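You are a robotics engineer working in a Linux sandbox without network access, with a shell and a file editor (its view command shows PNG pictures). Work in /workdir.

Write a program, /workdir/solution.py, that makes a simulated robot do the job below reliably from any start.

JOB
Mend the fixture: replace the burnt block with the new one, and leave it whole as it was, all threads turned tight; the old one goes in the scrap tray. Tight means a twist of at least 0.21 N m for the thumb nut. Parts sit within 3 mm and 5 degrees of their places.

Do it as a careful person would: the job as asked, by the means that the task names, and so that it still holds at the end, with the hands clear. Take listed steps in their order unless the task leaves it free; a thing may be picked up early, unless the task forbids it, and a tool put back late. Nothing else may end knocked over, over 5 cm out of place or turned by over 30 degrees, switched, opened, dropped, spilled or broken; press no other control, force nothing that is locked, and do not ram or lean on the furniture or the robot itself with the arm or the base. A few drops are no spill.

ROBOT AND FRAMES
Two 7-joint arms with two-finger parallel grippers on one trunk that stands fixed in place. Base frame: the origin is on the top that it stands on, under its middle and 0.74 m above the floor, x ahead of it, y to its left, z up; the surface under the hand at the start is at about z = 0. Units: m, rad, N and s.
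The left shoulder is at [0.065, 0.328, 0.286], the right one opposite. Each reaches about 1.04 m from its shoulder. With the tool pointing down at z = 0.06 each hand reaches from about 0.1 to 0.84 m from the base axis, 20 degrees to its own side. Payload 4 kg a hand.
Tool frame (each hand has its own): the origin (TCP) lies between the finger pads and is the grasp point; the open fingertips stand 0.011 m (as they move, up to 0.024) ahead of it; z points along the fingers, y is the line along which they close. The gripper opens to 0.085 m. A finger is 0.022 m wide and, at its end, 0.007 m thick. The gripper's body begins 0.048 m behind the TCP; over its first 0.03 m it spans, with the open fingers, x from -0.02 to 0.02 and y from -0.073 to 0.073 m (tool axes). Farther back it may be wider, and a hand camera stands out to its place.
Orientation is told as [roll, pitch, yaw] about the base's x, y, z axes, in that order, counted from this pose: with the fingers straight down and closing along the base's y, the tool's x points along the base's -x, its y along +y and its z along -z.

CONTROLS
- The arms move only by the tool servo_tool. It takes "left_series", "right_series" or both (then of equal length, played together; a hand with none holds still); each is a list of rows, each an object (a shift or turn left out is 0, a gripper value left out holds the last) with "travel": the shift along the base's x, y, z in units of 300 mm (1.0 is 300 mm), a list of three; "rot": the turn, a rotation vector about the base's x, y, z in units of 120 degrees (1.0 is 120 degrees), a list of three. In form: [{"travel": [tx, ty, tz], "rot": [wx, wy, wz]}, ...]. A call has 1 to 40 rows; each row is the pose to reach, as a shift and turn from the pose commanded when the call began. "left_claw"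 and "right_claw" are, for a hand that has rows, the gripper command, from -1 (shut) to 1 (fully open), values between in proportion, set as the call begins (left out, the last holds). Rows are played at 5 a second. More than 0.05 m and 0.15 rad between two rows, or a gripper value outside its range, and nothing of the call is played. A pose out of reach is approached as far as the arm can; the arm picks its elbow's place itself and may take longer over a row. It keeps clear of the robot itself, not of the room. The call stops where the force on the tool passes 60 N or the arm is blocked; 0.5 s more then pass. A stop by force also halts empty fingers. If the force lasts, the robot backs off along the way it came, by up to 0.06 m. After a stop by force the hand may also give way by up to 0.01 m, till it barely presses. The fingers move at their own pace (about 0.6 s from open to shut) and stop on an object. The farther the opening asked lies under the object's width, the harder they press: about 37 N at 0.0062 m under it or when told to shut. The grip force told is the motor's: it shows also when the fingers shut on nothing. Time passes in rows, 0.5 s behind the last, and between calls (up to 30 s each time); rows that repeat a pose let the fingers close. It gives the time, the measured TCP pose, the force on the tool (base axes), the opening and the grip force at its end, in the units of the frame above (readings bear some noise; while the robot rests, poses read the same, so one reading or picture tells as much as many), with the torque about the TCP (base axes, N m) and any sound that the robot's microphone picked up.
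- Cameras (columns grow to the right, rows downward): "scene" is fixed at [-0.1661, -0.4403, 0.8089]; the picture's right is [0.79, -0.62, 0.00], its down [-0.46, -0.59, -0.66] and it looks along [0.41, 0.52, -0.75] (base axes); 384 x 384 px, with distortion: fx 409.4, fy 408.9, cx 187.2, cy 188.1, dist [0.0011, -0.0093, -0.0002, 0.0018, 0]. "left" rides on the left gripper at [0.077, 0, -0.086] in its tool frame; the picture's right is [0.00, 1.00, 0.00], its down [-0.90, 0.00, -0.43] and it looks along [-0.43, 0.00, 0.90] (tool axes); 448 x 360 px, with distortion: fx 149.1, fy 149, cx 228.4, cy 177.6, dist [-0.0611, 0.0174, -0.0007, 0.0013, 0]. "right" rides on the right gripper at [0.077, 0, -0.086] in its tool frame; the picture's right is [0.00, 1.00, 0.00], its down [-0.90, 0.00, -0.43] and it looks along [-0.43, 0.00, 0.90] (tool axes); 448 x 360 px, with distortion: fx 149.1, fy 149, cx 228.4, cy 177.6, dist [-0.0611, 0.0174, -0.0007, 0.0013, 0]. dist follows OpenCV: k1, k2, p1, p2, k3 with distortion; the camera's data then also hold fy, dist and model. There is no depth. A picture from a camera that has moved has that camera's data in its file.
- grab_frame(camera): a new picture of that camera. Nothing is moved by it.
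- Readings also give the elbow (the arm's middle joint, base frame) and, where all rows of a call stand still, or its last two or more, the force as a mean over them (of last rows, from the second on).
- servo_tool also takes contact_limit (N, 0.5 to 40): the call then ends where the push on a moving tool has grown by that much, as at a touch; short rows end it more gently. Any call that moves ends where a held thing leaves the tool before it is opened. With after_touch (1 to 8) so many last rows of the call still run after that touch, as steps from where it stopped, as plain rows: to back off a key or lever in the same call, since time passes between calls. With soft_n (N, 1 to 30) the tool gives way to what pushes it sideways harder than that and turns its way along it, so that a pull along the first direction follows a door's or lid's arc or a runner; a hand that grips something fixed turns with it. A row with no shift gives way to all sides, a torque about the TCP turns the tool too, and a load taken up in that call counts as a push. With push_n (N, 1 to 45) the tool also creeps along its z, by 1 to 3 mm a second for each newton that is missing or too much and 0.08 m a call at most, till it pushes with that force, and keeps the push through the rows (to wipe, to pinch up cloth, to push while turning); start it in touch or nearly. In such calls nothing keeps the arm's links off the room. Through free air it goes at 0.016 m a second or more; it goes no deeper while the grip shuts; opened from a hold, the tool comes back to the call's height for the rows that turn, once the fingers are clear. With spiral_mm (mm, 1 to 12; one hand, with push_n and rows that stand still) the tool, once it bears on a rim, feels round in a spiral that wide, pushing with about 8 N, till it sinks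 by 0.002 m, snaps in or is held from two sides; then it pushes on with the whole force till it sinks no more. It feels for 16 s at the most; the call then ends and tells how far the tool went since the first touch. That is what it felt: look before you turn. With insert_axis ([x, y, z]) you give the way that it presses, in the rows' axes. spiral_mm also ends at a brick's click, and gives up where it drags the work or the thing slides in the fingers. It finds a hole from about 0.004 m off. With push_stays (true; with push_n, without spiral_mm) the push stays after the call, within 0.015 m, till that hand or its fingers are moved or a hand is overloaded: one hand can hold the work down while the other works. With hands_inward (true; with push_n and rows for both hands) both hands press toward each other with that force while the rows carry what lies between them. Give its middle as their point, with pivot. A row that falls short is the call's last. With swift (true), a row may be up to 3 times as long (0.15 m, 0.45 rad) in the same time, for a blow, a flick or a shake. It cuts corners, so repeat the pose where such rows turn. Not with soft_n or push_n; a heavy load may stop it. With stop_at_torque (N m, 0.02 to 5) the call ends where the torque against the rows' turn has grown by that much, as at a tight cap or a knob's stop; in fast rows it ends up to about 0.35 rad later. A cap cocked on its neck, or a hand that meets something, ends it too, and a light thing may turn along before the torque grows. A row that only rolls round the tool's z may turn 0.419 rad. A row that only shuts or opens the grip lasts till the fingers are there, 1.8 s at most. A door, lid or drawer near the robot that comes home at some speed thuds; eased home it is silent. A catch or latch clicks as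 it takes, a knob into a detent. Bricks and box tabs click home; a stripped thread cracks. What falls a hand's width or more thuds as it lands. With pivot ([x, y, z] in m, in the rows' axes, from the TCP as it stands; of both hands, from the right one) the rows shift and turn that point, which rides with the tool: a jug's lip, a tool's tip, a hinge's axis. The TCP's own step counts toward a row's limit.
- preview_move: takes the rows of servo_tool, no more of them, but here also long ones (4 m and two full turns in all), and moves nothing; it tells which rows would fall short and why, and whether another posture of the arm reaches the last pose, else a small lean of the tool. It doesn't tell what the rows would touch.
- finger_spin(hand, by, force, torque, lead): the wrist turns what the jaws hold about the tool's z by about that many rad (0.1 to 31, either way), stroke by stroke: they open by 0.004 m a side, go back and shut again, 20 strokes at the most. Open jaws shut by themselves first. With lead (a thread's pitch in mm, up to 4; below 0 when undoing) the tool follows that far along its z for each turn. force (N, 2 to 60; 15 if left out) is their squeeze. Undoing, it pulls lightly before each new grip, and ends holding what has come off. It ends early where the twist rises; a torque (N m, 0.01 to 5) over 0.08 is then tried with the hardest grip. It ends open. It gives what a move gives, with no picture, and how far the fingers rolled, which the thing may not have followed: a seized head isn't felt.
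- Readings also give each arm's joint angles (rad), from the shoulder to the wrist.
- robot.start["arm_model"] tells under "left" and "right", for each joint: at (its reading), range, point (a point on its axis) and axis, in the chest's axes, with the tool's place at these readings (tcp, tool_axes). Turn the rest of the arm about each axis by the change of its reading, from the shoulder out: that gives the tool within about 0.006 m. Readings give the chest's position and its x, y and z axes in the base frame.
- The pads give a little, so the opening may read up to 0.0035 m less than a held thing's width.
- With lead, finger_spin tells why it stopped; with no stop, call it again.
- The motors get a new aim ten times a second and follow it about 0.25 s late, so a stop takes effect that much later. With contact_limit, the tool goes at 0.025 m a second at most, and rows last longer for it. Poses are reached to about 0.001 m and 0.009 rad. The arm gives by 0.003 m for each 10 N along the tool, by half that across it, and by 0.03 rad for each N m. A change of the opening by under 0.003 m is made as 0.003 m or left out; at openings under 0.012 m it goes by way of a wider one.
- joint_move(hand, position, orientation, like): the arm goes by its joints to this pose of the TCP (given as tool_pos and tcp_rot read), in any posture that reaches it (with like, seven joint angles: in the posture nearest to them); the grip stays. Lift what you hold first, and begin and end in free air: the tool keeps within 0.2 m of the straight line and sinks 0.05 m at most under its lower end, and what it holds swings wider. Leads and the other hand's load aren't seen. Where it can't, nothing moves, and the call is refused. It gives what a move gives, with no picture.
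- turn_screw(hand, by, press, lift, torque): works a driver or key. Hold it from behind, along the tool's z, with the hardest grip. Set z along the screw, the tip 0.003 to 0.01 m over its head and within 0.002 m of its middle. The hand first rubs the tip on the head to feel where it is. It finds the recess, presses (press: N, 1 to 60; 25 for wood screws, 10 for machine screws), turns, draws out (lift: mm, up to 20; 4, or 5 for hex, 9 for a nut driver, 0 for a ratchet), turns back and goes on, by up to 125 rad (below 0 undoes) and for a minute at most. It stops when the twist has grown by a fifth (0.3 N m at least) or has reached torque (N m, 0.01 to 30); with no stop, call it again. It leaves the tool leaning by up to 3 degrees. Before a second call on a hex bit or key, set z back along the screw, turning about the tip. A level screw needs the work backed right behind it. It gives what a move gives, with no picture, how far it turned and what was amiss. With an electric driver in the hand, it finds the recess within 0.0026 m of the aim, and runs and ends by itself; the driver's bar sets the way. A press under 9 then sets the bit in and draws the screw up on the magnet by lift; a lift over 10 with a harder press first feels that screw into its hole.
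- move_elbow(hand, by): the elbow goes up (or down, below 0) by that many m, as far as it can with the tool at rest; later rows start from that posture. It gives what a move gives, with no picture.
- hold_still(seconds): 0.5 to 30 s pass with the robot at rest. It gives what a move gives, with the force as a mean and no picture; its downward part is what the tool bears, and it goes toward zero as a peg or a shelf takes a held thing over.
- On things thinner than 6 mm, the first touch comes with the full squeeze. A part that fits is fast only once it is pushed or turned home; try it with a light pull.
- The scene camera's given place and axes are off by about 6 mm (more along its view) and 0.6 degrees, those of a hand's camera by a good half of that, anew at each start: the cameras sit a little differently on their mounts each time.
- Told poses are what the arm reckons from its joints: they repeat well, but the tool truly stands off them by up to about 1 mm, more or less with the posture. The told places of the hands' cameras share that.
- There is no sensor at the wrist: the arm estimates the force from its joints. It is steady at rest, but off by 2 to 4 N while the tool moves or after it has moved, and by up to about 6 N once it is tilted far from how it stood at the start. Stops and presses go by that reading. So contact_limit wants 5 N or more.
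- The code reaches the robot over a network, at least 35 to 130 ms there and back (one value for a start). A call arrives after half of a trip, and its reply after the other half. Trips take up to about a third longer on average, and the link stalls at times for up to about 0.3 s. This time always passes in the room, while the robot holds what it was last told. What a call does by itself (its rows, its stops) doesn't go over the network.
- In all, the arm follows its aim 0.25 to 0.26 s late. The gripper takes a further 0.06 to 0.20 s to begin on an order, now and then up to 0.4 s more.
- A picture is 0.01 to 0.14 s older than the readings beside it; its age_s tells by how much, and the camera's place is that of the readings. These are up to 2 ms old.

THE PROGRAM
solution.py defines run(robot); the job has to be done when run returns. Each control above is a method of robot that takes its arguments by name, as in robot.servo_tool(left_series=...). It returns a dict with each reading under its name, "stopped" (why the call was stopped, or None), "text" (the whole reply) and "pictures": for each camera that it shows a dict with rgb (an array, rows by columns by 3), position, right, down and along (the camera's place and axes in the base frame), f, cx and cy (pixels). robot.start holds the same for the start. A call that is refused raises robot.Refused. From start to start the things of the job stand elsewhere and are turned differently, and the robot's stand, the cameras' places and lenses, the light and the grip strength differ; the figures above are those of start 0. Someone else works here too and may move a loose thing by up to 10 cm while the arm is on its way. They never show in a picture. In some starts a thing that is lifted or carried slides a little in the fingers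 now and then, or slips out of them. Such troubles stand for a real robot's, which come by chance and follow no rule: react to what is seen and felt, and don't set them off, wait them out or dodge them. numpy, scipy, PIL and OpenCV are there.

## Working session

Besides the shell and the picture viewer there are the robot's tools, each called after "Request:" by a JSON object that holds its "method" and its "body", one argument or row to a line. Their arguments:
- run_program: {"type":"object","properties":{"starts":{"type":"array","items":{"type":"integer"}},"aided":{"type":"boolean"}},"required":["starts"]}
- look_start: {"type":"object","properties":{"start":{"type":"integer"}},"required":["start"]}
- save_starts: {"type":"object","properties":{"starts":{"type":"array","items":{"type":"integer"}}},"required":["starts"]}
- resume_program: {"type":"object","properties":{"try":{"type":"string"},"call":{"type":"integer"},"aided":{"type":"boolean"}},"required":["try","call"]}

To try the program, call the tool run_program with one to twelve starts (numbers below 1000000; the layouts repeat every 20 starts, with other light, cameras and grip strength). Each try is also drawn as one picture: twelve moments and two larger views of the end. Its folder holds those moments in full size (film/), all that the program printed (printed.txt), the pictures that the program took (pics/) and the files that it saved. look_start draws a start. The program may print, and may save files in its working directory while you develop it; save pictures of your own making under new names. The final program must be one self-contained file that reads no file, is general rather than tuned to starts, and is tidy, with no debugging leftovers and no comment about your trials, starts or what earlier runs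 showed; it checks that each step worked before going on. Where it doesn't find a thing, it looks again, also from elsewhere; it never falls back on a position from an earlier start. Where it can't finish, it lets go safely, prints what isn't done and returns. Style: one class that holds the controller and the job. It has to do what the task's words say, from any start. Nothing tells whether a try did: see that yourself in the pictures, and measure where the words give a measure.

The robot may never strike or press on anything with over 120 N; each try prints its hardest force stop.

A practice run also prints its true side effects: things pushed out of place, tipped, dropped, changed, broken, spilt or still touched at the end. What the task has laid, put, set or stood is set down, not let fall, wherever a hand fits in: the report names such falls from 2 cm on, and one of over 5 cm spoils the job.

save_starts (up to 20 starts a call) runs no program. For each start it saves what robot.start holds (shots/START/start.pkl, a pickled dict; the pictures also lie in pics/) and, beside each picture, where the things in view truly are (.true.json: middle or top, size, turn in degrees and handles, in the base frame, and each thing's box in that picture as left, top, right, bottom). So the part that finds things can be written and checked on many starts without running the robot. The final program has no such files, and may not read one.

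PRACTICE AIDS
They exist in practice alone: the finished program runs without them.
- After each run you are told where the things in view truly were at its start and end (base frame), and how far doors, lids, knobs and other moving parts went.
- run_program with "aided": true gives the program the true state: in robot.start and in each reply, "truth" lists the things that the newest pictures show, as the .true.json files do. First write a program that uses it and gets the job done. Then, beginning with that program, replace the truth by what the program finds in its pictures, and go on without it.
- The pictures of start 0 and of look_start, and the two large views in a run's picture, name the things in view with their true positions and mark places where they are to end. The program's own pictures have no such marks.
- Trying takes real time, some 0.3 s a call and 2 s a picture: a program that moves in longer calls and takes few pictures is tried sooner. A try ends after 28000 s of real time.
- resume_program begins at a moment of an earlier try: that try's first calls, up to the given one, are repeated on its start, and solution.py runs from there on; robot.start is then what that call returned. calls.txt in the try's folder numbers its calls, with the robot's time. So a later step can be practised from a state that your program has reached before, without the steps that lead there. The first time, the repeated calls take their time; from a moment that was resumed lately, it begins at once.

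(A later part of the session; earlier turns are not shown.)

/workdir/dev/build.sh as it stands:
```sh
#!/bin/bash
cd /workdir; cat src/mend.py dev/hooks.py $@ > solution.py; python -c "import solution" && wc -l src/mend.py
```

View /tmp/b.png

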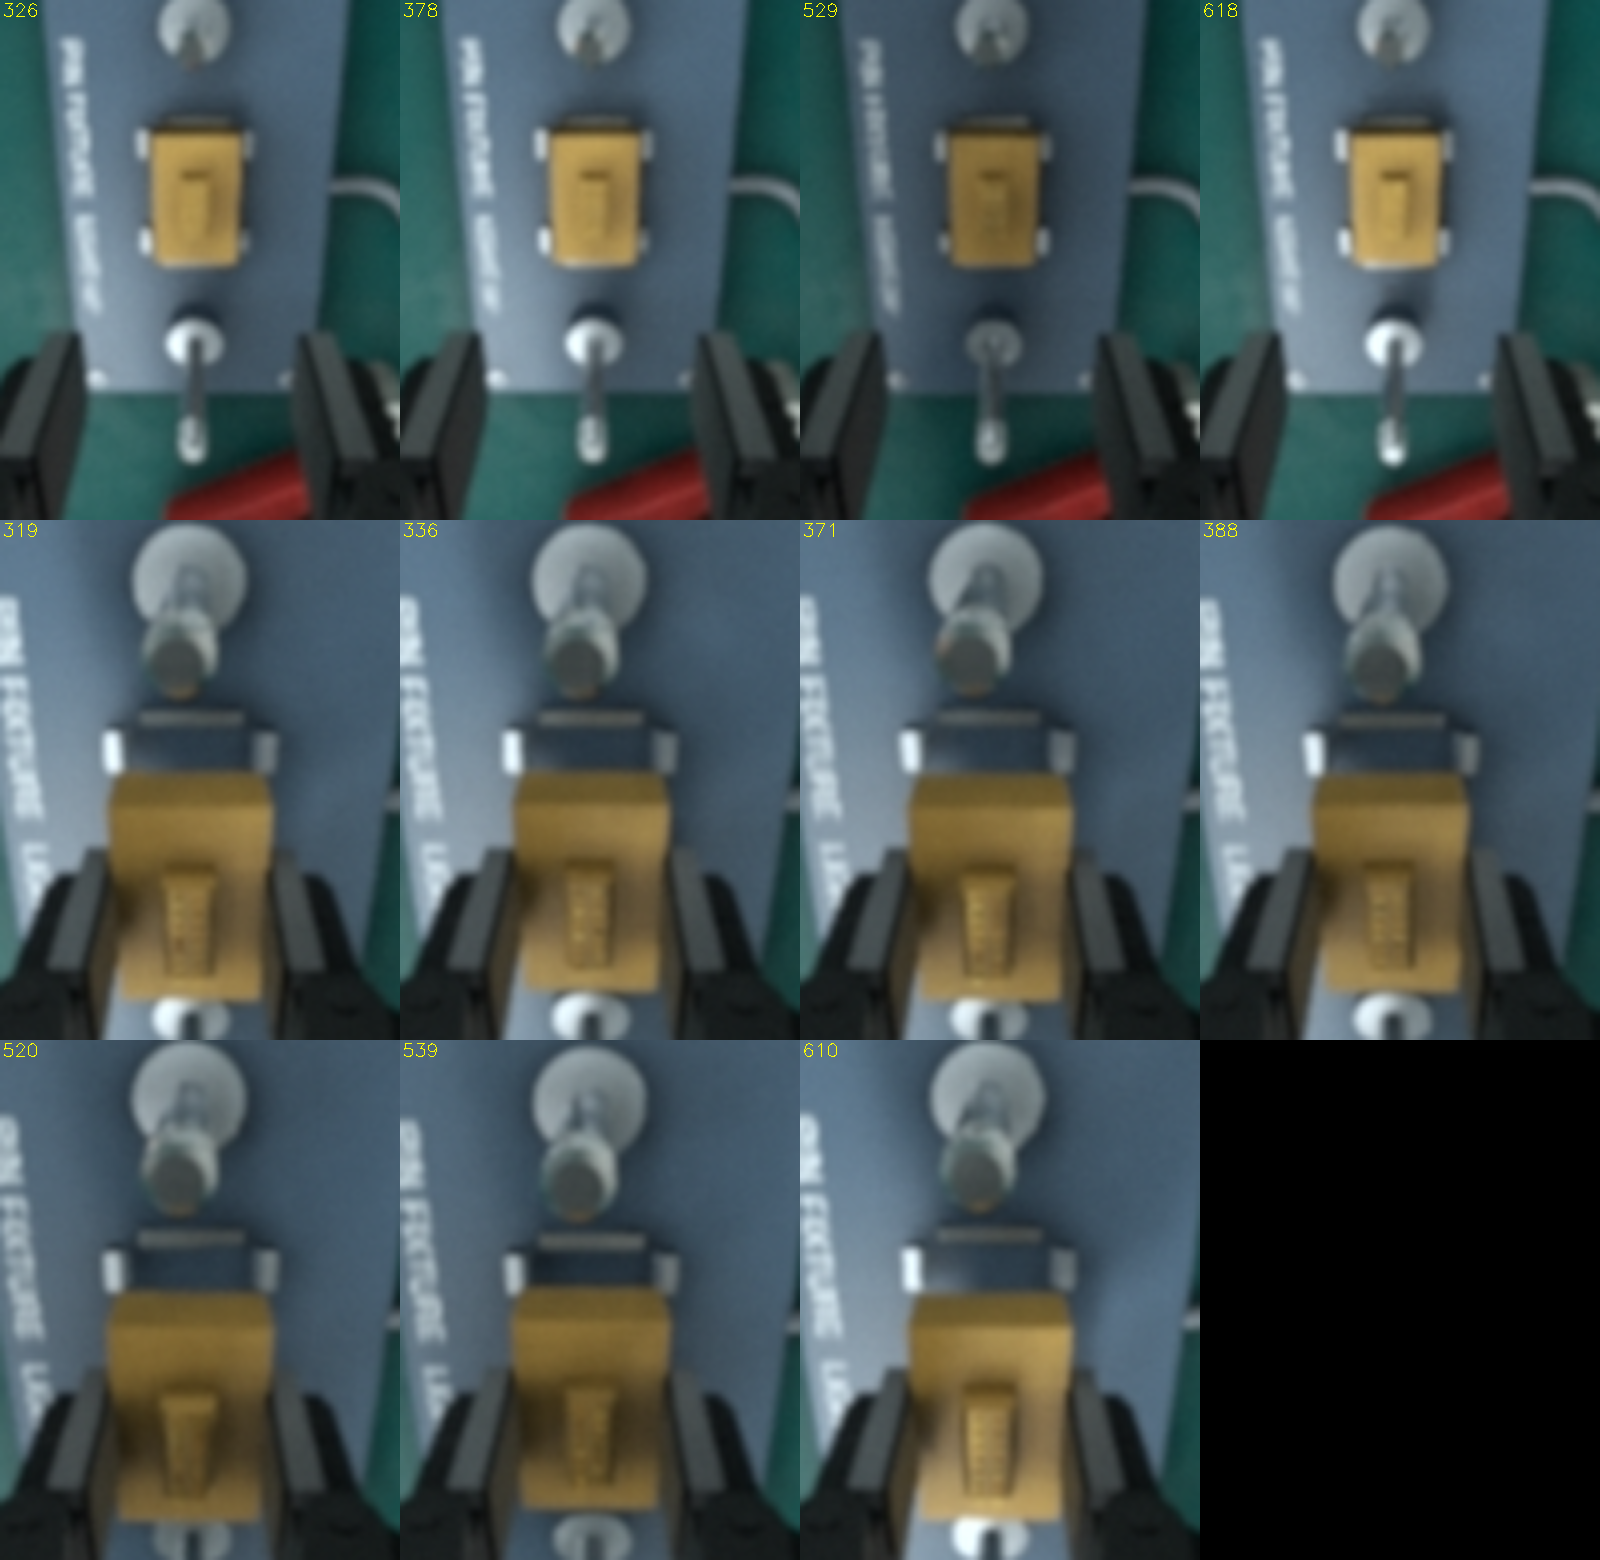

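```bash
cd /workdir && cat dev/hooks.py; cat dev/ed.py; cat dev/sum.py; cat dev/ev.sh
```

```text
# ======== development logging (not part of the final program) ========
import pickle, time, copy, traceback
NAMES = {'sleeve': 'white sleeve'}
def f1(a, k=1000, d=1): return '[' + ' '.join(f'{x*k:.{d}f}' for x in np.ravel(a)) + ']'
class Dev(Mender):
    def __init__(self, robot):
        self.out = open('out.txt', 'w'); self.looks = []; self.truth = []; self.t0 = time.time(); self.depth = 0; self.grabs = 0
        super().__init__(robot)
        grab = robot.grab_frame
        class R:
            def __getattr__(s, k): return getattr(robot, k)
            def grab_frame(s, **kw):
                r = grab(**kw); self.grabs += 1; self.truth = r.get('truth') or []; self.pic = r['pictures'][kw['camera']]; return r
            def preview_move(s, **kw):
                r = robot.preview_move(**kw)
                if 'every row is in reach' not in r['text']: self.say('preview', r['text'][:150].replace('\n', ' '))
                return r
            def joint_move(s, **kw):
                r = robot.joint_move(**kw); self.say('JOINT MOVE', f1(r[self.hand + '_joint angles'], 1, 1), self.extra(r)); return r
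            def finger_spin(s, **kw):
                r = robot.finger_spin(**kw); self.say('SPIN', r['fingers rolled'], r['stopped'], r[self.hand + '_tool_pos'], self.extra(r)); return r
        self.robot = R()
    def say(self, *a): print(f"{self.reading['time']:6.1f}", ' ' * self.depth, *a, file=self.out, flush=True)
    def extra(self, r): return [l for l in r['text'].split('\n') if not l.startswith(('left_', 'right_', 'chest', 'time', 'fingers rolled', 'strokes', 'stopped', 'stops so far')) and 'allow a turn' not in l and 'head pan' not in l] or ''
    def play(self, poses, gap=None, guard=None):
        ok = super().play(poses, gap, guard); r, h = self.reading, self.hand
        m = self.measured()
        self.say('.', len(poses), 'to', f1(poses[-1][:3]), f1(poses[-1][3:], 1, 2), 'err', f1(m[:3] - poses[-1][:3]), f1(m[3:] - poses[-1][3:], 1000, 0), 'F', f1(r[h + '_contact_force'], 1, 0), 'gap', f1(self.gap()),
                 'q', f1(r[h + '_joint angles'], 1, 1), 'el', round(r[h + '_elbow'][2], 2), ('STOP ' + str(r['stopped'])) if not ok else '', self.extra(r))
        return ok
    def look(self, camera=None):
        v = super().look()
        parts = [*self.stack, self.new, self.tray]
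        self.looks.append(dict(cam=camera or self.hand, pic={k: x for k, x in self.pic.items() if k != 'rgb'}, tool=v.tool, told=v.told, gap=v.gap, n=self.grabs - 1, truth=self.truth, aim=self.aim.copy(), fixture=self.fixture, error=self.camera_error,
                               parts=[(p.pose, p.grip, p.width, p is self.held) for p in parts], time=self.reading['time'], doing=getattr(self, 'doing', None), mat=np.packbits(self.mat_seen)))
        self.say('LOOK', len(self.looks) - 1)
        return v
    def true_error(self, part, pose):
        ts = [t for t in self.truth if t['name'] == NAMES.get(part.name, part.name) and 'centre' in t]
        if not ts: return 'no truth'
        pts = apply(pose, np.concatenate([s.corners for s in part.kind.solids])); c = (pts.min(0) + pts.max(0)) / 2
        t = min(ts, key=lambda t: np.linalg.norm(c - t['centre']))
        return f"E {f1(c - t['centre'])} yaw {np.degrees(wrap(heading(pose[:, 0]) - np.radians(t['yaw']), np.pi)) * (not part.kind.is_round):.1f} tilt {np.degrees(np.arccos(min(1, abs(pose[2, 2])))):.0f}/{t['tilt']}"
    def fit_part(self, part, views, guess, *a, **k):
        fit = super().fit_part(part, views, guess, *a, **k)
        if not self.batch: self.say('fit', part.name, f'{fit.score:.2f}', 'at', f1(fit.pose[:3, 3]), 'moved', f1((fit.pose - guess)[:3, 3]), self.true_error(part, fit.pose))
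        return fit
    batch = False
    def detect(self, part, views, place):
        self.batch = True
        fit = super().detect(part, views, place)
        self.batch = False
        self.say('DETECT', part.name, f'{fit.score:.2f}', 'place', f1(place), 'at', f1(middle(part.kind, fit.pose)), 'up', f1(fit.pose[:3, 2], 1, 2), self.true_error(part, fit.pose))
        return fit
    def take_hold(self, part, width):
        super().take_hold(part, width)
        if not part.square: self.say('NOT SQUARE', part.name, 'width', width, 'up in tool', f1(part.grip[:3, 2], 1, 2), 'at', f1(part.grip[:3, 3]))
    def measure_fixture(self, guess):
        self.say('guess', f1(guess[:2, 3]), round(np.degrees(heading(guess[:, 0])), 1))
        ok = super().measure_fixture(guess)
        if ok: self.say('FIXTURE', f1(self.fixture[:2, 3]), round(np.degrees(heading(self.fixture[:, 0])), 2), 'cam', f1(self.camera_error[:3, 3]), f1(np.degrees(cv2.Rodrigues(self.camera_error[:3, :3])[0]), 1, 2), self.true_error(self.bar, self.bar.pose))
        return ok
def traced(name):
    inner = getattr(Dev, name)
    def outer(self, *a, **k):
        part = a[0] if a and hasattr(a[0], 'name') else None
        if part is not None: self.doing = (name, [p is part for p in (*self.stack, self.new, self.tray)].index(True))
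        self.say('>', name, part.name if part is not None else ''); self.depth += 1
        try: r = inner(self, *a, **k)
        finally: self.depth -= 1
        if isinstance(r, (bool, np.bool_)) and not r: self.say('<', name, 'FALSE')
        return r
    setattr(Dev, name, outer)
for _n in 'take_off scrap put_on inspect withdraw pick lay_aside lay_in_tray set_down mount sink bed sits_true spot_is_free unscrew screw_on comes_loose find search overview survey_table grasp make_room examine'.split(): traced(_n)
def run(robot):
    d = Dev(robot)
    try: d.run()
    except Exception:
        d.say('CRASH', traceback.format_exc()); print(traceback.format_exc()[-600:])
    d.say('END real', round(time.time() - d.t0))
    pickle.dump(d.looks, open('looks.pkl', 'wb'))
import sys
def edit(path, *pairs):
    s=open(path).read()
    for a,b in pairs:
        if isinstance(a,tuple):
            assert s.count(a[0])==1,('start',s.count(a[0]),a[0]); i=s.index(a[0]); j=s.index(a[1],i+1); s=s[:i]+b+s[j:]
        else:
            assert s.count(a)==1,(s.count(a),a); s=s.replace(a,b)
    open(path,'w').write(s)
#!/usr/bin/env python
# one-screen summary of runs: odd events and insertion statistics
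import sys,re,glob
for d in sorted(sum([glob.glob(f'/workdir/runs/{a}*') for a in sys.argv[1:]],[])):
    try: L=open(d+'/out.txt').read().split('\n')
    except FileNotFoundError: print(d,'no log'); continue
    print('==',d.split('/')[-1], open(d+'/printed.txt').read().strip()[:110], '|', L[-2].strip())
    ins=[]; cur=None; spins=[]; odd=[]
    for l in L:
        s=' '.join(l.split())
        if 'FIXTURE' in s: print('  ',s[:130])
        if '> mount' in s: cur=[s.split('> mount ')[1].split()[-1],0,'']; ins.append(cur)
        if cur and re.search(r'\. 26 to',s) and 'gap' in s and prev_sink: cur[1]+=1
        if '>' in s.split()[1:2]: prev_sink='> sink' in s
        if 'SPIN' in s: spins.append(s.split()[2]+('T' if 'torque' in s else '?'))
        if 'FALSE' in s and not any(k in s for k in ('comes_loose','detect')): odd.append(s.replace(' FALSE','').replace('< ',''))
        if 'out of reach' in s: odd.append(s.split()[0]+' REACH')
        if 'leant' in s: odd.append(s.split()[0]+' '+s[s.index('leant')-18:][:60])
        if 'CRASH' in s: odd.append('CRASH')
        if 'SLIP' in s: odd.append(' '.join(s.split()[:4]))
        if '60 N' in s or 'blocked' in s: odd.append(s.split()[0]+' HIT')
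        if 'DETECT' in s and float(s.split()[0])>130: odd.append(re.sub(r'place .* E ','',s).replace('DETECT ',''))
        m=re.search(r"\[['\"](.*)",s)
        if m and 'head pan' not in s and 'out of reach' not in s and 'leant' not in s: odd.append(s.split()[0]+' '+m.group(1)[:70])
    print('   mounts',' '.join(f'{n}:{k}' for n,k,_ in ins),'| spins',' '.join(spins),'| picks',sum('> pick' in l for l in L),'overviews',sum('> overview' in l for l in L))
    if odd: print('   odd:','; '.join(odd)[:900])
#!/bin/bash
# events without the moves
grep -v "^ *[0-9.]* *\. " /workdir/runs/$1/out.txt | grep -v "LOOK\|> find\|> set_down\|> spot_is" | sed 's/  */ /g' | cut -c1-${2:-130}
```

```bash
cd /workdir && dev/build.sh
```

```text
1396 src/mend.py
```

Request:
{"method": "run_program", "body": {
  "starts": [166,168,169],
  "aided": true
}}

```text
start 166: the program ran to its end; ended at 1037 s after 533 calls; force stops 0; side effects: none; picture: runs/036_start166/film.png
truly, at the start (base frame, m): new block middle [0.073, 0.092, 0.013], turned -102.0 degrees; nest plate middle [0.205, 0.13, 0.033], turned -90.0 degrees; bridge bar middle [0.205, 0.13, 0.065], turned -90.0 degrees; white sleeve middle [0.205, 0.19, 0.051], turned -90.0 degrees; white sleeve middle [0.205, 0.07, 0.051], turned -90.0 degrees; thumb nut middle [0.205, 0.19, 0.083], turned -90.0 degrees; thumb nut middle [0.205, 0.07, 0.083], turned -90.0 degrees; burnt block middle [0.205, 0.13, 0.025], turned -90.0 degrees; scrap tray top [0.145, -0.2, 0.004], turned -93.0 degrees; fixture leaflet middle [0.463, 0.147, 0.133], turned -84.0 degrees
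truly, at the end (base frame, m): new block middle [0.205, 0.13, 0.025], turned -90.0 degrees; nest plate middle [0.205, 0.129, 0.033], turned -90.0 degrees; bridge bar middle [0.205, 0.13, 0.065], turned -90.0 degrees; white sleeve middle [0.205, 0.071, 0.051], turned -34.0 degrees; thumb nut middle [0.205, 0.19, 0.083], turned 32.0 degrees; thumb nut middle [0.205, 0.07, 0.083], turned 29.0 degrees; burnt block middle [0.147, -0.198, 0.017], turned -117.0 degrees; scrap tray top [0.145, -0.2, 0.004], turned -93.0 degrees; scrap tray middle [0.145, -0.2, 0.014], turned -93.0 degrees

start 168: the program ran to its end; ended at 961 s after 498 calls; force stops 0; side effects: none; picture: runs/036_start168/film.png
truly, at the start (base frame, m): new block middle [0.245, -0.015, 0.013], turned 31.0 degrees; nest plate middle [0.205, 0.13, 0.033], turned -90.0 degrees; bridge bar middle [0.205, 0.13, 0.065], turned -90.0 degrees; white sleeve middle [0.205, 0.19, 0.051], turned -90.0 degrees; white sleeve middle [0.205, 0.07, 0.051], turned -90.0 degrees; thumb nut middle [0.205, 0.19, 0.083], turned -90.0 degrees; thumb nut middle [0.205, 0.07, 0.083], turned -90.0 degrees; burnt block middle [0.205, 0.13, 0.025], turned -90.0 degrees; scrap tray top [0.145, -0.2, 0.004], turned -93.0 degrees; fixture leaflet middle [0.497, 0.179, 0.133], turned -82.0 degrees; scrap tray middle [0.145, -0.2, 0.014], turned -93.0 degrees
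truly, at the end (base frame, m): new block middle [0.205, 0.13, 0.025], turned 90.0 degrees; nest plate middle [0.205, 0.131, 0.033], turned -91.0 degrees; bridge bar middle [0.205, 0.13, 0.065], turned -89.0 degrees; white sleeve middle [0.205, 0.19, 0.051], turned -79.0 degrees; white sleeve middle [0.205, 0.07, 0.051], turned -71.0 degrees; thumb nut middle [0.205, 0.19, 0.083], turned 23.0 degrees; thumb nut middle [0.205, 0.07, 0.083], turned -2.0 degrees; burnt block middle [0.144, -0.202, 0.017], turned -116.0 degrees; scrap tray top [0.145, -0.2, 0.004], turned -93.0 degrees; scrap tray middle [0.145, -0.2, 0.014], turned -93.0 degrees

start 169: the program ran to its end; ended at 1368 s after 709 calls; force stops 0; side effects: none; picture: runs/036_start169/film.png
truly, at the start (base frame, m): new block middle [0.073, 0.101, 0.013], turned -60.0 degrees; nest plate middle [0.205, 0.13, 0.033], turned -90.0 degrees; bridge bar middle [0.205, 0.13, 0.065], turned -90.0 degrees; white sleeve middle [0.205, 0.19, 0.051], turned -90.0 degrees; white sleeve middle [0.205, 0.07, 0.051], turned -90.0 degrees; thumb nut middle [0.205, 0.19, 0.083], turned -90.0 degrees; thumb nut middle [0.205, 0.07, 0.083], turned -90.0 degrees; scrap tray top [0.26, -0.077, 0.004], turned 121.0 degrees; fixture leaflet middle [0.477, 0.247, 0.133], turned -77.0 degrees; scrap tray middle [0.26, -0.077, 0.014], turned 121.0 degrees
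truly, at the end (base frame, m): new block middle [0.205, 0.13, 0.025], turned -90.0 degrees; nest plate middle [0.206, 0.13, 0.033], turned -90.0 degrees; bridge bar middle [0.205, 0.131, 0.065], turned -90.0 degrees; white sleeve middle [0.206, 0.19, 0.051], turned -99.0 degrees; white sleeve middle [0.205, 0.07, 0.051], turned -93.0 degrees; thumb nut middle [0.205, 0.19, 0.083], turned -1.0 degrees; thumb nut middle [0.205, 0.07, 0.083], turned 16.0 degrees; burnt block middle [0.262, -0.076, 0.017], turned -128.0 degrees; scrap tray top [0.26, -0.077, 0.004], turned 121.0 degrees; scrap tray middle [0.26, -0.077, 0.014], turned 121.0 degrees
```

```bash
cd /workdir && cp src/mend.py solution.py; python dev/sum.py 036; dev/ev.sh 036_start169 140 | awk '/put_on new block/{f=1} f' | head -150
```

```text
== 036_start166  | 1037.1  END real 1278
   44.8 FIXTURE [204.6 130.1] 90.08 cam [1.1 -0.3 -0.1] [-0.04 -0.12 -0.44] E [-0.4 0.1 0.0] yaw 0.1 tilt 0/0
   mounts block:0 plate:1 sleeve:0 sleeve:0 bar:0 nut:0 nut:0 | spins 4.974T 0.209T 4.974T 0.192T | picks 16 overviews 3
   odd: 548.1 grasp; 548.1 pick; 558.0 sleeve 0.93 [-0.2 0.3 0.1] yaw -0.0 tilt 0/0
== 036_start168  | 961.0  END real 1237
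   43.5 FIXTURE [204.3 129.6] 90.01 cam [1.0 1.3 4.1] [0.16 0.01 -0.27] E [-0.7 -0.4 0.0] yaw 0.0 tilt 0/0
   mounts block:0 plate:1 sleeve:0 sleeve:0 bar:0 nut:0 nut:0 | spins 5.411T 0.035T 4.992T 0.384T | picks 14 overviews 3
== 036_start169  | 1368.4  END real 1683
   45.9 FIXTURE [205.2 130.3] 89.96 cam [1.8 -1.6 3.2] [-0.08 0.03 -0.36] E [0.2 0.3 0.0] yaw -0.0 tilt 0/0
   mounts block:0 block:3 block:0 plate:0 plate:1 sleeve:0 sleeve:2 bar:0 bar:0 nut:0 nut:1 nut:3 nut:3 nut:0 | spins 4.992T 0.541T 5.428T 0.035T | picks 22 overviews 3
   odd: 542.5 sink; 608.9 sits_true; 776.9 bed; 842.1 sits_true; 1046.7 pick; 1058.0 thumb nut 0.78 [-0.3 0.1 3.4] yaw 0.0 tilt 0/0; 1110.0 sink; 1128.3 thumb nut 0.78 [-0.4 1.0 3.4] yaw 0.0 tilt 0/0; 1178.6 sink; 1188.6 thumb nut 0.73 [-0.0 0.2 0.1] yaw -0.0 tilt 0/0
 469.9 > put_on new block
 473.2 fit new block 0.74 at [71.9 101.6 0.1] moved [-1.8 0.5 0.0] E [-1.1 0.6 -0.4] yaw 0.0 tilt 0/0
 473.2 > pick new block
 473.2 > grasp new block
 479.7 fit new block 0.83 at [72.2 100.8 0.2] moved [0.3 -0.8 0.1] E [-0.8 -0.2 -0.3] yaw 0.2 tilt 0/0
 490.4 > mount new block
 493.7 > sits_true new block
 493.7 fit new block 0.86 at [206.1 130.2 38.8] moved [0.1 0.2 0.1] E [0.1 0.2 -0.7] yaw -0.0 tilt 0/0
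 496.4 > sink new block
 498.0 > bed 
 502.0 fit new block 0.76 at [204.8 131.1 12.0] moved [-0.4 0.8 0.0] E [-0.2 1.1 -0.5] yaw 0.7 tilt 0/0
 502.0 fit new block 0.76 at [204.8 131.1 12.0] moved [-0.4 0.8 0.0] E [-0.2 1.1 -0.5] yaw 0.7 tilt 0/0
 502.0 fit new block 0.88 at [204.8 132.3 17.0] moved [-0.4 2.0 0.0] E [-0.2 2.3 4.5] yaw 0.2 tilt 0/0
 502.0 > pick new block
 502.0 > grasp new block
 514.8 > mount new block
 517.2 > sits_true new block
 517.2 fit new block 0.67 at [205.7 130.9 39.2] moved [-0.0 1.0 -0.1] E [-0.3 2.9 4.6] yaw -0.0 tilt 0/0
 520.0 > sink new block
 542.5 < sink FALSE
 544.1 > lay_aside new block
 555.7 fit new block 0.80 at [100.1 118.2 0.0] moved [0.1 -1.8 0.0] E [-0.9 0.2 -0.5] yaw -0.5 tilt 0/0
 555.7 > pick new block
 555.7 > grasp new block
 561.2 fit new block 0.86 at [100.1 118.2 0.1] moved [-0.0 -0.0 0.0] E [-0.9 0.2 -0.4] yaw -0.4 tilt 0/0
 572.3 > mount new block
 575.4 > sits_true new block
 575.4 fit new block 0.87 at [204.7 129.6 38.7] moved [0.1 -0.3 0.0] E [-0.3 0.6 0.2] yaw 0.2 tilt 0/0
 578.0 > sink new block
 579.7 > bed 
 583.7 fit new block 0.78 at [204.9 130.9 12.0] moved [-0.3 0.6 0.0] E [-0.1 0.9 -0.5] yaw -0.1 tilt 0/0
 583.7 fit new block 0.78 at [204.9 130.9 12.0] moved [-0.3 0.6 0.0] E [-0.1 0.9 -0.5] yaw -0.1 tilt 0/0
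 583.7 fit new block 0.87 at [204.8 132.1 17.0] moved [-0.4 1.8 0.0] E [-0.2 2.1 4.5] yaw -0.5 tilt 0/0
 583.7 > put_on nest plate
 587.5 fit nest plate 0.86 at [350.1 -288.9 0.0] moved [0.5 0.7 0.0] E [0.1 1.1 0.0] yaw 0.2 tilt 0/0
 587.5 fit nest plate 0.89 at [350.3 -288.9 10.0] moved [0.7 0.8 -0.0] E [0.3 1.1 -0.0] yaw 0.3 tilt 0/0
 587.5 > pick nest plate
 587.5 > grasp nest plate
 594.2 fit nest plate 0.80 at [349.8 -289.2 -0.1] moved [-0.3 -0.2 -0.1] E [-0.2 0.8 -0.1] yaw 0.3 tilt 0/0
 594.2 fit nest plate 0.74 at [349.9 -289.2 9.7] moved [-0.2 -0.3 -0.3] E [-0.1 0.8 -0.3] yaw 0.3 tilt 0/0
 604.5 > mount nest plate
 608.9 > sits_true nest plate
 608.9 fit nest plate 0.43 at [206.6 130.0 110.8] moved [1.7 0.0 -0.2] E [0.6 0.0 5.8] yaw -0.1 tilt 0/0
 608.9 < sits_true FALSE
 610.2 > lay_aside nest plate
 621.4 fit nest plate 0.82 at [90.1 140.3 0.0] moved [0.1 0.3 0.0] E [-0.9 0.3 0.0] yaw -0.1 tilt 0/0
 621.4 fit nest plate 0.80 at [90.1 140.5 10.0] moved [0.1 0.5 -0.0] E [-0.9 0.5 -0.0] yaw -0.1 tilt 0/0
 621.4 > pick nest plate
 621.4 > grasp nest plate
 627.6 fit nest plate 0.81 at [90.1 140.2 -0.1] moved [-0.0 -0.1 -0.1] E [-0.9 0.2 -0.1] yaw -0.0 tilt 0/0
 627.6 fit nest plate 0.73 at [90.1 140.4 9.7] moved [-0.0 0.1 -0.3] E [-0.9 0.4 -0.3] yaw -0.1 tilt 0/0
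 637.9 > mount nest plate
 640.7 > sits_true nest plate
 640.7 fit nest plate 0.75 at [205.4 129.7 110.3] moved [-0.1 -0.4 -0.2] E [-0.6 0.7 -0.9] yaw 0.0 tilt 1/0
 643.4 > sink nest plate
 645.2 > sink nest plate
 654.9 > bed 
 661.0 fit nest plate 0.73 at [205.3 129.5 28.0] moved [0.1 -0.8 -0.0] E [-0.7 -0.5 -0.0] yaw 0.1 tilt 0/0
 661.0 fit nest plate 0.73 at [205.3 129.5 28.0] moved [0.1 -0.8 -0.0] E [-0.7 -0.5 -0.0] yaw 0.1 tilt 0/0
 661.0 fit nest plate 0.26 at [204.5 129.7 88.5] moved [-0.7 -0.6 -0.0] E [-1.5 -0.3 60.5] yaw -1.1 tilt 0/0
 661.0 fit nest plate 0.44 at [202.9 129.6 75.9] moved [-2.3 -0.7 -0.1] E [-3.1 -0.4 47.9] yaw 0.4 tilt 0/0
 661.0 > put_on sleeve
 663.1 fit sleeve 0.87 at [160.3 -9.9 0.0] moved [0.1 -0.1 0.0] E [-0.7 0.1 0.0] yaw -0.0 tilt 0/0
 663.1 > pick sleeve
 663.1 > grasp sleeve
 668.8 fit sleeve 0.90 at [160.0 -9.8 0.0] moved [-0.4 0.1 0.0] E [-1.0 0.2 0.0] yaw -0.0 tilt 0/0
 679.7 > mount sleeve
 682.5 > sits_true sleeve
 682.5 fit sleeve 0.90 at [205.7 69.6 110.4] moved [0.1 -0.4 0.1] E [-0.4 -0.4 -0.6] yaw -0.0 tilt 0/0
 685.2 > sink sleeve
 686.9 > sink sleeve
 688.7 > bed 
 695.1 fit sleeve 0.93 at [204.4 70.4 36.0] moved [-0.8 0.2 0.0] E [-0.6 0.4 0.0] yaw -0.0 tilt 0/0
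 695.1 fit sleeve 0.92 at [204.3 70.4 36.0] moved [-0.8 0.1 0.0] E [-0.7 0.4 0.0] yaw 0.0 tilt 0/0
 695.1 fit sleeve 0.03 at [204.0 67.4 88.5] moved [-1.2 -2.9 0.0] E [-1.0 -2.6 52.5] yaw 0.0 tilt 0/0
 695.1 fit sleeve 0.28 at [204.7 74.2 76.0] moved [-0.4 4.0 -0.0] E [-0.3 4.2 40.0] yaw 0.0 tilt 0/0
 695.1 > put_on sleeve
 697.2 fit sleeve 0.88 at [290.5 28.6 0.0] moved [0.4 -0.4 0.0] E [-0.5 -0.4 0.0] yaw 0.0 tilt 0/0
 697.2 > pick sleeve
 697.2 > grasp sleeve
 702.5 fit sleeve 0.90 at [290.1 29.0 0.0] moved [-0.4 0.4 0.0] E [-0.9 0.1 0.0] yaw -0.0 tilt 0/0
 713.2 > mount sleeve
 716.9 > sits_true sleeve
 716.9 fit sleeve 0.89 at [205.1 189.7 110.8] moved [-0.3 -0.5 0.1] E [-1.0 -0.3 -0.2] yaw -0.0 tilt 0/1
 719.6 > sink sleeve
 721.3 > sink sleeve
 738.1 > bed 
 743.4 fit sleeve 0.92 at [205.1 190.7 36.0] moved [-0.2 0.4 0.0] E [-0.9 0.7 0.0] yaw -0.0 tilt 0/0
 743.4 fit sleeve 0.92 at [205.0 190.7 36.0] moved [-0.2 0.4 0.0] E [-1.0 0.7 0.0] yaw 0.0 tilt 0/0
 743.4 fit sleeve 0.23 at [204.9 189.4 88.5] moved [-0.4 -0.9 0.0] E [-1.1 -0.6 52.5] yaw 0.0 tilt 0/0
 743.4 fit sleeve 0.31 at [205.5 192.5 76.0] moved [0.2 2.2 -0.0] E [-0.5 2.5 40.0] yaw 0.0 tilt 0/0
 743.4 > put_on bridge bar
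 747.1 fit bridge bar 0.85 at [340.3 -209.3 0.1] moved [-0.0 0.3 0.0] E [0.3 0.7 0.1] yaw -0.2 tilt 0/0
 747.1 > pick bridge bar
 747.1 > grasp bridge bar
 753.9 fit bridge bar 0.86 at [340.0 -208.9 0.2] moved [-0.3 0.3 0.1] E [0.0 1.1 0.2] yaw -0.1 tilt 0/0
 763.8 > mount bridge bar
 768.2 > sits_true bridge bar
 768.2 fit bridge bar 0.78 at [205.2 131.0 98.4] moved [0.0 0.6 -0.7] E [-0.9 0.8 2.6] yaw -0.2 tilt 0/0
 771.0 > sink bridge bar
 772.6 > sink bridge bar
 774.5 > bed 
 776.9 < bed FALSE
 778.1 > lay_aside bridge bar
 789.5 fit bridge bar 0.85 at [99.8 129.5 0.1] moved [-0.2 -0.5 0.1] E [-1.2 0.5 0.1] yaw -0.2 tilt 0/0
 789.5 > pick bridge bar
 789.5 > grasp bridge bar
 795.0 fit bridge bar 0.89 at [100.0 129.5 0.2] moved [0.2 0.0 0.1] E [-1.0 0.5 0.2] yaw -0.2 tilt 0/0
 805.0 > mount bridge bar
 807.9 > sits_true bridge bar
 807.9 fit bridge bar 0.82 at [205.8 131.1 98.7] moved [-0.0 0.0 0.4] E [-0.2 0.2 0.8] yaw 0.3 tilt 0/0
 810.7 > sink bridge bar
 812.3 > sink bridge bar
 814.3 > bed 
 818.1 fit bridge bar 0.90 at [205.1 130.9 54.1] moved [-0.2 0.6 0.1] E [0.1 -0.1 0.1] yaw -0.3 tilt 0/0
 818.1 fit bridge bar 0.90 at [205.1 130.9 54.1] moved [-0.2 0.6 0.1] E [0.1 -0.1 0.1] yaw -0.3 tilt 0/0
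 818.1 fit bridge bar 0.49 at [203.8 131.1 76.5] moved [-1.4 0.8 0.0] E [-1.2 0.1 22.5] yaw -0.2 tilt 0/0
 818.1 fit bridge bar 0.76 at [205.3 131.1 63.9] moved [0.1 0.8 -0.1] E [0.3 0.1 9.9] yaw -0.3 tilt 0/0
 818.1 > put_on thumb nut
 821.8 fit thumb nut 0.89 at [409.9 -79.3 0.0] moved [-0.3 0.7 0.0] E [-0.1 0.7 -0.5] yaw 0.0 tilt 0/0
 821.8 fit thumb nut 0.53 at [408.0 -79.4 15.0] moved [-2.1 0.6 0.0] E [-2.0 0.6 -0.5] yaw 0.0 tilt 0/0
 821.8 > pick thumb nut
 821.8 > grasp thumb nut
 828.2 fit thumb nut 0.84 at [409.9 -79.4 0.0] moved [0.1 -0.2 0.0] E [-0.1 0.6 -0.5] yaw 0.0 tilt 0/0
 828.2 fit thumb nut 0.35 at [408.2 -80.3 15.0] moved [-1.7 -1.0 0.0] E [-1.8 -0.3 -0.5] yaw 0.0 tilt 0/0
 838.4 > mount thumb nut
 842.1 > sits_true thumb nut
 842.1 fit thumb nut 0.26 at [204.9 70.6 111.1] moved [-0.0 -0.3 0.1] E [-1.1 -0.5 -0.4] yaw 0.0 tilt 0/0
 842.1 < sits_true FALSE
 843.3 > lay_aside thumb nut
 854.9 fit thumb nut 0.88 at [389.7 -69.8 0.0] moved [-0.3 0.2 0.0] E [-0.3 0.2 -0.5] yaw 0.0 tilt 0/0
 854.9 fit thumb nut 0.53 at [388.0 -70.7 15.0] moved [-2.0 -0.7 0.0] E [-2.0 -0.7 -0.5] yaw 0.0 tilt 0/0
 854.9 > pick thumb nut
 854.9 > grasp thumb nut
 860.8 fit thumb nut 0.85 at [389.6 -69.6 0.0] moved [-0.1 0.2 0.0] E [-0.4 0.4 -0.5] yaw 0.0 tilt 0/0
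 860.8 fit thumb nut 0.35 at [387.8 -70.4 15.0] moved [-1.9 -0.6 0.0] E [-2.2 -0.4 -0.5] yaw 0.0 tilt 0/0
 871.0 > mount thumb nut
 874.7 > sits_true thumb nut
 874.7 fit thumb nut 0.83 at [204.9 70.6 110.7] moved [-0.1 -0.0 0.0] E [-1.1 0.6 0.2] yaw 0.0 tilt 0/0
 877.3 > sink thumb nut
 886.9 > bed 
 890.5 fit thumb nut 0.85 at [204.0 70.1 83.5] moved [-1.2 -0.1 0.0] E [-1.0 0.1 0.0] yaw 0.0 tilt 0/0
 890.5 fit thumb nut 0.33 at [204.3 69.7 76.0] moved [-0.8 -0.6 0.0] E [-0.7 -0.3 -7.5] yaw 0.0 tilt 0/0
 890.5 fit thumb nut 0.86 at [204.0 70.1 83.5] moved [-1.2 -0.1 0.0] E [-1.0 0.1 0.0] yaw 0.0 tilt 0/0
 890.5 fit thumb nut 0.78 at [206.6 71.7 88.5] moved [1.4 1.4 -0.0] E [1.6 1.7 5.0] yaw 0.0 tilt 0/0
 890.5 > screw_on thumb nut
 976.9 SPIN 4.992 the twist at the wrist rose to the torque asked for [0.2045, 0.0706, 0.1] 
1011.7 SPIN 0.541 the twist at the wrist rose to the torque asked for [0.2047, 0.0705, 0.1004] 
1027.8 fit thumb nut 0.92 at [205.2 70.7 76.0] moved [0.0 0.4 -0.0] E [0.2 0.7 0.5] yaw 0.0 tilt 0/0
1027.8 fit thumb nut 0.92 at [205.2 70.7 76.0] moved [0.0 0.4 -0.0] E [0.2 0.7 0.5] yaw 0.0 tilt 0/0
```

```bash
cd /workdir && dev/ev.sh 036_start169 150 | awk '$1>1027' | head -110
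```

```text
1027.8 fit thumb nut 0.92 at [205.2 70.7 76.0] moved [0.0 0.4 -0.0] E [0.2 0.7 0.5] yaw 0.0 tilt 0/0
1027.8 fit thumb nut 0.92 at [205.2 70.7 76.0] moved [0.0 0.4 -0.0] E [0.2 0.7 0.5] yaw 0.0 tilt 0/0
1027.8 fit thumb nut 0.79 at [201.7 68.4 83.5] moved [-3.5 -1.9 -0.0] E [-3.3 -1.6 8.0] yaw 0.0 tilt 0/0
1027.8 fit thumb nut 0.25 at [207.9 72.2 88.5] moved [2.7 2.0 0.0] E [2.9 2.2 13.0] yaw 0.0 tilt 0/0
1027.8 > put_on thumb nut
1032.2 fit thumb nut 0.88 at [309.8 180.4 0.0] moved [0.1 0.2 0.0] E [-0.2 0.4 -0.5] yaw 0.0 tilt 0/0
1032.2 fit thumb nut 0.53 at [310.7 179.0 15.0] moved [1.0 -1.2 0.0] E [0.7 -1.0 -0.5] yaw 0.0 tilt 0/0
1032.2 > pick thumb nut
1032.2 > grasp thumb nut
1038.8 fit thumb nut 0.86 at [309.6 180.5 0.0] moved [-0.2 0.1 0.0] E [-0.4 0.5 -0.5] yaw 0.0 tilt 0/0
1038.8 fit thumb nut 0.37 at [309.8 178.1 15.0] moved [-0.0 -2.3 0.0] E [-0.2 -1.9 -0.5] yaw 0.0 tilt 0/0
1046.7 < pick FALSE
1048.1 fit thumb nut 0.91 at [316.9 181.6 0.0] moved [7.5 1.3 0.0] E [-0.1 -0.4 -0.5] yaw 0.0 tilt 0/0
1048.1 fit thumb nut 0.54 at [317.3 179.9 15.0] moved [7.8 -0.4 0.0] E [0.3 -2.1 -0.5] yaw 0.0 tilt 0/0
1048.1 > examine thumb nut
1058.0 DETECT thumb nut 0.78 place [316.9 181.6 7.5] at [316.7 182.1 11.4] up [0.00 0.00 1.00] E [-0.3 0.1 3.4] yaw 0.0 tilt 0/0
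1058.0 > pick thumb nut
1058.0 > grasp thumb nut
1069.9 fit thumb nut 0.78 at [316.8 183.8 3.9] moved [0.0 1.7 -0.0] E [-0.2 1.8 3.4] yaw 0.0 tilt 0/0
1069.9 fit thumb nut 0.44 at [317.0 181.2 18.9] moved [0.3 -1.0 0.0] E [0.0 -0.8 3.4] yaw 0.0 tilt 0/0
1079.8 > mount thumb nut
1082.6 > sits_true thumb nut
1082.6 fit thumb nut 0.63 at [205.7 190.3 110.2] moved [0.1 0.2 -0.1] E [0.7 3.3 3.7] yaw 0.0 tilt 0/1
1085.3 > sink thumb nut
1110.0 < sink FALSE
1111.3 > lay_aside thumb nut
1118.4 fit thumb nut 0.89 at [307.9 186.3 -0.0] moved [-1.5 6.7 -0.0] E [-0.1 0.3 -0.5] yaw 0.0 tilt 0/0
1118.4 fit thumb nut 0.55 at [308.2 184.8 15.0] moved [-1.2 5.1 0.0] E [0.2 -1.2 -0.5] yaw 0.0 tilt 0/0
1118.4 > examine thumb nut
1128.3 DETECT thumb nut 0.78 place [307.9 186.3 7.5] at [307.6 187.0 11.4] up [0.00 0.00 1.00] E [-0.4 1.0 3.4] yaw 0.0 tilt 0/0
1128.3 > pick thumb nut
1128.3 > grasp thumb nut
1139.3 fit thumb nut 0.78 at [307.4 188.9 3.9] moved [-0.2 1.9 -0.0] E [-0.6 2.9 3.4] yaw 0.0 tilt 0/0
1139.3 fit thumb nut 0.45 at [307.8 186.2 19.0] moved [0.2 -0.8 0.0] E [-0.2 0.2 3.5] yaw 0.0 tilt 0/0
1149.4 > mount thumb nut
1152.2 > sits_true thumb nut
1152.2 fit thumb nut 0.62 at [205.2 190.8 110.0] moved [0.0 0.8 -0.2] E [0.2 2.8 3.5] yaw 0.0 tilt 0/0
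1154.8 > sink thumb nut
1178.6 < sink FALSE
1180.8 fit thumb nut 0.65 at [205.3 192.3 88.5] moved [0.2 2.0 -0.0] E [0.3 2.3 5.0] yaw 0.0 tilt 0/0
1180.8 fit thumb nut 0.71 at [204.2 186.3 76.0] moved [-1.0 -4.0 0.0] E [-0.8 -3.7 -7.5] yaw -0.0 tilt 0/0
1180.8 fit thumb nut 0.78 at [204.7 190.1 83.5] moved [-0.5 -0.1 -0.0] E [-0.3 0.1 -0.0] yaw -0.0 tilt 0/0
1180.8 fit thumb nut 0.64 at [205.3 192.2 88.5] moved [0.0 2.0 -0.0] E [0.3 2.2 5.0] yaw -0.0 tilt 0/0
1180.8 > examine thumb nut
1188.6 DETECT thumb nut 0.73 place [204.7 190.1 91.0] at [205.0 190.2 91.1] up [0.00 -0.00 1.00] E [-0.0 0.2 0.1] yaw -0.0 tilt 0/0
1188.6 > pick thumb nut
1188.6 > unscrew thumb nut
1202.3 > comes_loose 
1205.4 > mount thumb nut
1210.7 > sits_true thumb nut
1210.7 fit thumb nut 0.78 at [205.2 189.7 110.8] moved [0.1 -0.3 0.0] E [0.2 -1.3 -1.7] yaw -0.0 tilt 0/0
1213.4 > sink thumb nut
1215.0 > bed 
1218.7 fit thumb nut 0.78 at [204.8 190.5 83.5] moved [-0.5 0.3 -0.0] E [-0.2 0.5 -0.0] yaw -0.0 tilt 0/0
1218.7 fit thumb nut 0.70 at [204.8 186.6 76.0] moved [-0.5 -3.7 0.0] E [-0.2 -3.4 -7.5] yaw 0.0 tilt 0/0
1218.7 fit thumb nut 0.79 at [204.8 190.5 83.5] moved [-0.5 0.3 -0.0] E [-0.2 0.5 -0.0] yaw 0.0 tilt 0/0
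1218.7 fit thumb nut 0.67 at [204.7 192.9 88.5] moved [-0.6 2.7 -0.0] E [-0.3 2.9 5.0] yaw 0.0 tilt 0/0
1218.7 > screw_on thumb nut
1307.8 SPIN 5.428 the twist at the wrist rose to the torque asked for [0.2048, 0.1905, 0.1004] 
1341.0 SPIN 0.035 the twist at the wrist rose to the torque asked for [0.2048, 0.1906, 0.1005] 
1355.4 fit thumb nut 0.93 at [205.4 190.8 76.0] moved [0.1 0.6 0.0] E [0.4 0.8 0.5] yaw -0.0 tilt 0/0
1355.4 fit thumb nut 0.93 at [205.4 190.8 76.0] moved [0.1 0.6 0.0] E [0.4 0.8 0.5] yaw -0.0 tilt 0/0
1355.4 fit thumb nut 0.82 at [201.2 189.3 83.5] moved [-4.0 -1.0 -0.0] E [-3.8 -0.7 8.0] yaw 0.0 tilt 0/0
1355.4 fit thumb nut 0.16 at [208.3 191.3 88.5] moved [3.0 1.0 0.0] E [3.3 1.3 13.0] yaw -0.0 tilt 0/0
1355.4 > inspect 
1359.1 fit bridge bar 0.93 at [204.8 130.8 54.1] moved [-0.3 -0.1 0.0] E [-0.2 -0.2 0.1] yaw -0.1 tilt 0/0
1359.1 fit bridge bar 0.93 at [204.8 130.8 54.0] moved [-0.4 0.5 0.0] E [-0.2 -0.2 0.0] yaw -0.1 tilt 0/0
1359.1 fit bridge bar 0.63 at [203.5 130.3 76.6] moved [-1.7 0.0 0.1] E [-1.5 -0.7 22.6] yaw -0.2 tilt 0/0
1359.1 fit bridge bar 0.75 at [203.6 130.6 64.0] moved [-1.6 0.3 -0.0] E [-1.4 -0.4 10.0] yaw -0.6 tilt 0/0
1361.3 fit thumb nut 0.94 at [205.2 69.6 76.0] moved [-0.0 -1.1 0.0] E [0.2 -0.4 0.5] yaw 0.0 tilt 0/0
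1361.3 fit thumb nut 0.94 at [205.2 69.6 76.0] moved [-0.0 -0.7 0.0] E [0.2 -0.4 0.5] yaw 0.0 tilt 0/0
1361.3 fit thumb nut 0.84 at [204.0 73.6 83.5] moved [-1.1 3.4 -0.0] E [-1.0 3.6 8.0] yaw 0.0 tilt 0/0
1361.3 fit thumb nut 0.24 at [205.8 66.9 88.5] moved [0.6 -3.4 0.0] E [0.8 -3.1 13.0] yaw 0.0 tilt 0/0
1363.5 fit thumb nut 0.91 at [204.7 190.3 76.0] moved [-0.7 -0.6 -0.0] E [-0.3 0.3 0.5] yaw -0.0 tilt 0/0
1363.5 fit thumb nut 0.91 at [204.7 190.3 76.0] moved [-0.5 0.0 -0.0] E [-0.3 0.3 0.5] yaw -0.0 tilt 0/0
1363.5 fit thumb nut 0.69 at [203.4 193.8 83.5] moved [-1.9 3.5 -0.0] E [-1.6 3.8 8.0] yaw 0.0 tilt 0/0
1363.5 fit thumb nut 0.26 at [204.2 188.6 88.5] moved [-1.1 -1.6 0.0] E [-0.8 -1.4 13.0] yaw -0.0 tilt 0/0
1363.5 > scrap 
1366.3 fit burnt block 0.82 at [261.6 -76.0 4.0] moved [0.5 -1.1 0.0] E [-0.4 0.0 -0.5] yaw 0.2 tilt 0/0
1366.3 fit scrap tray 0.71 at [259.7 -76.7 0.1] moved [-1.9 -2.4 0.1] E [-0.3 0.4 0.1] yaw -0.5 tilt 0/0
1366.3 > withdraw 
1368.4 END real 1683
```

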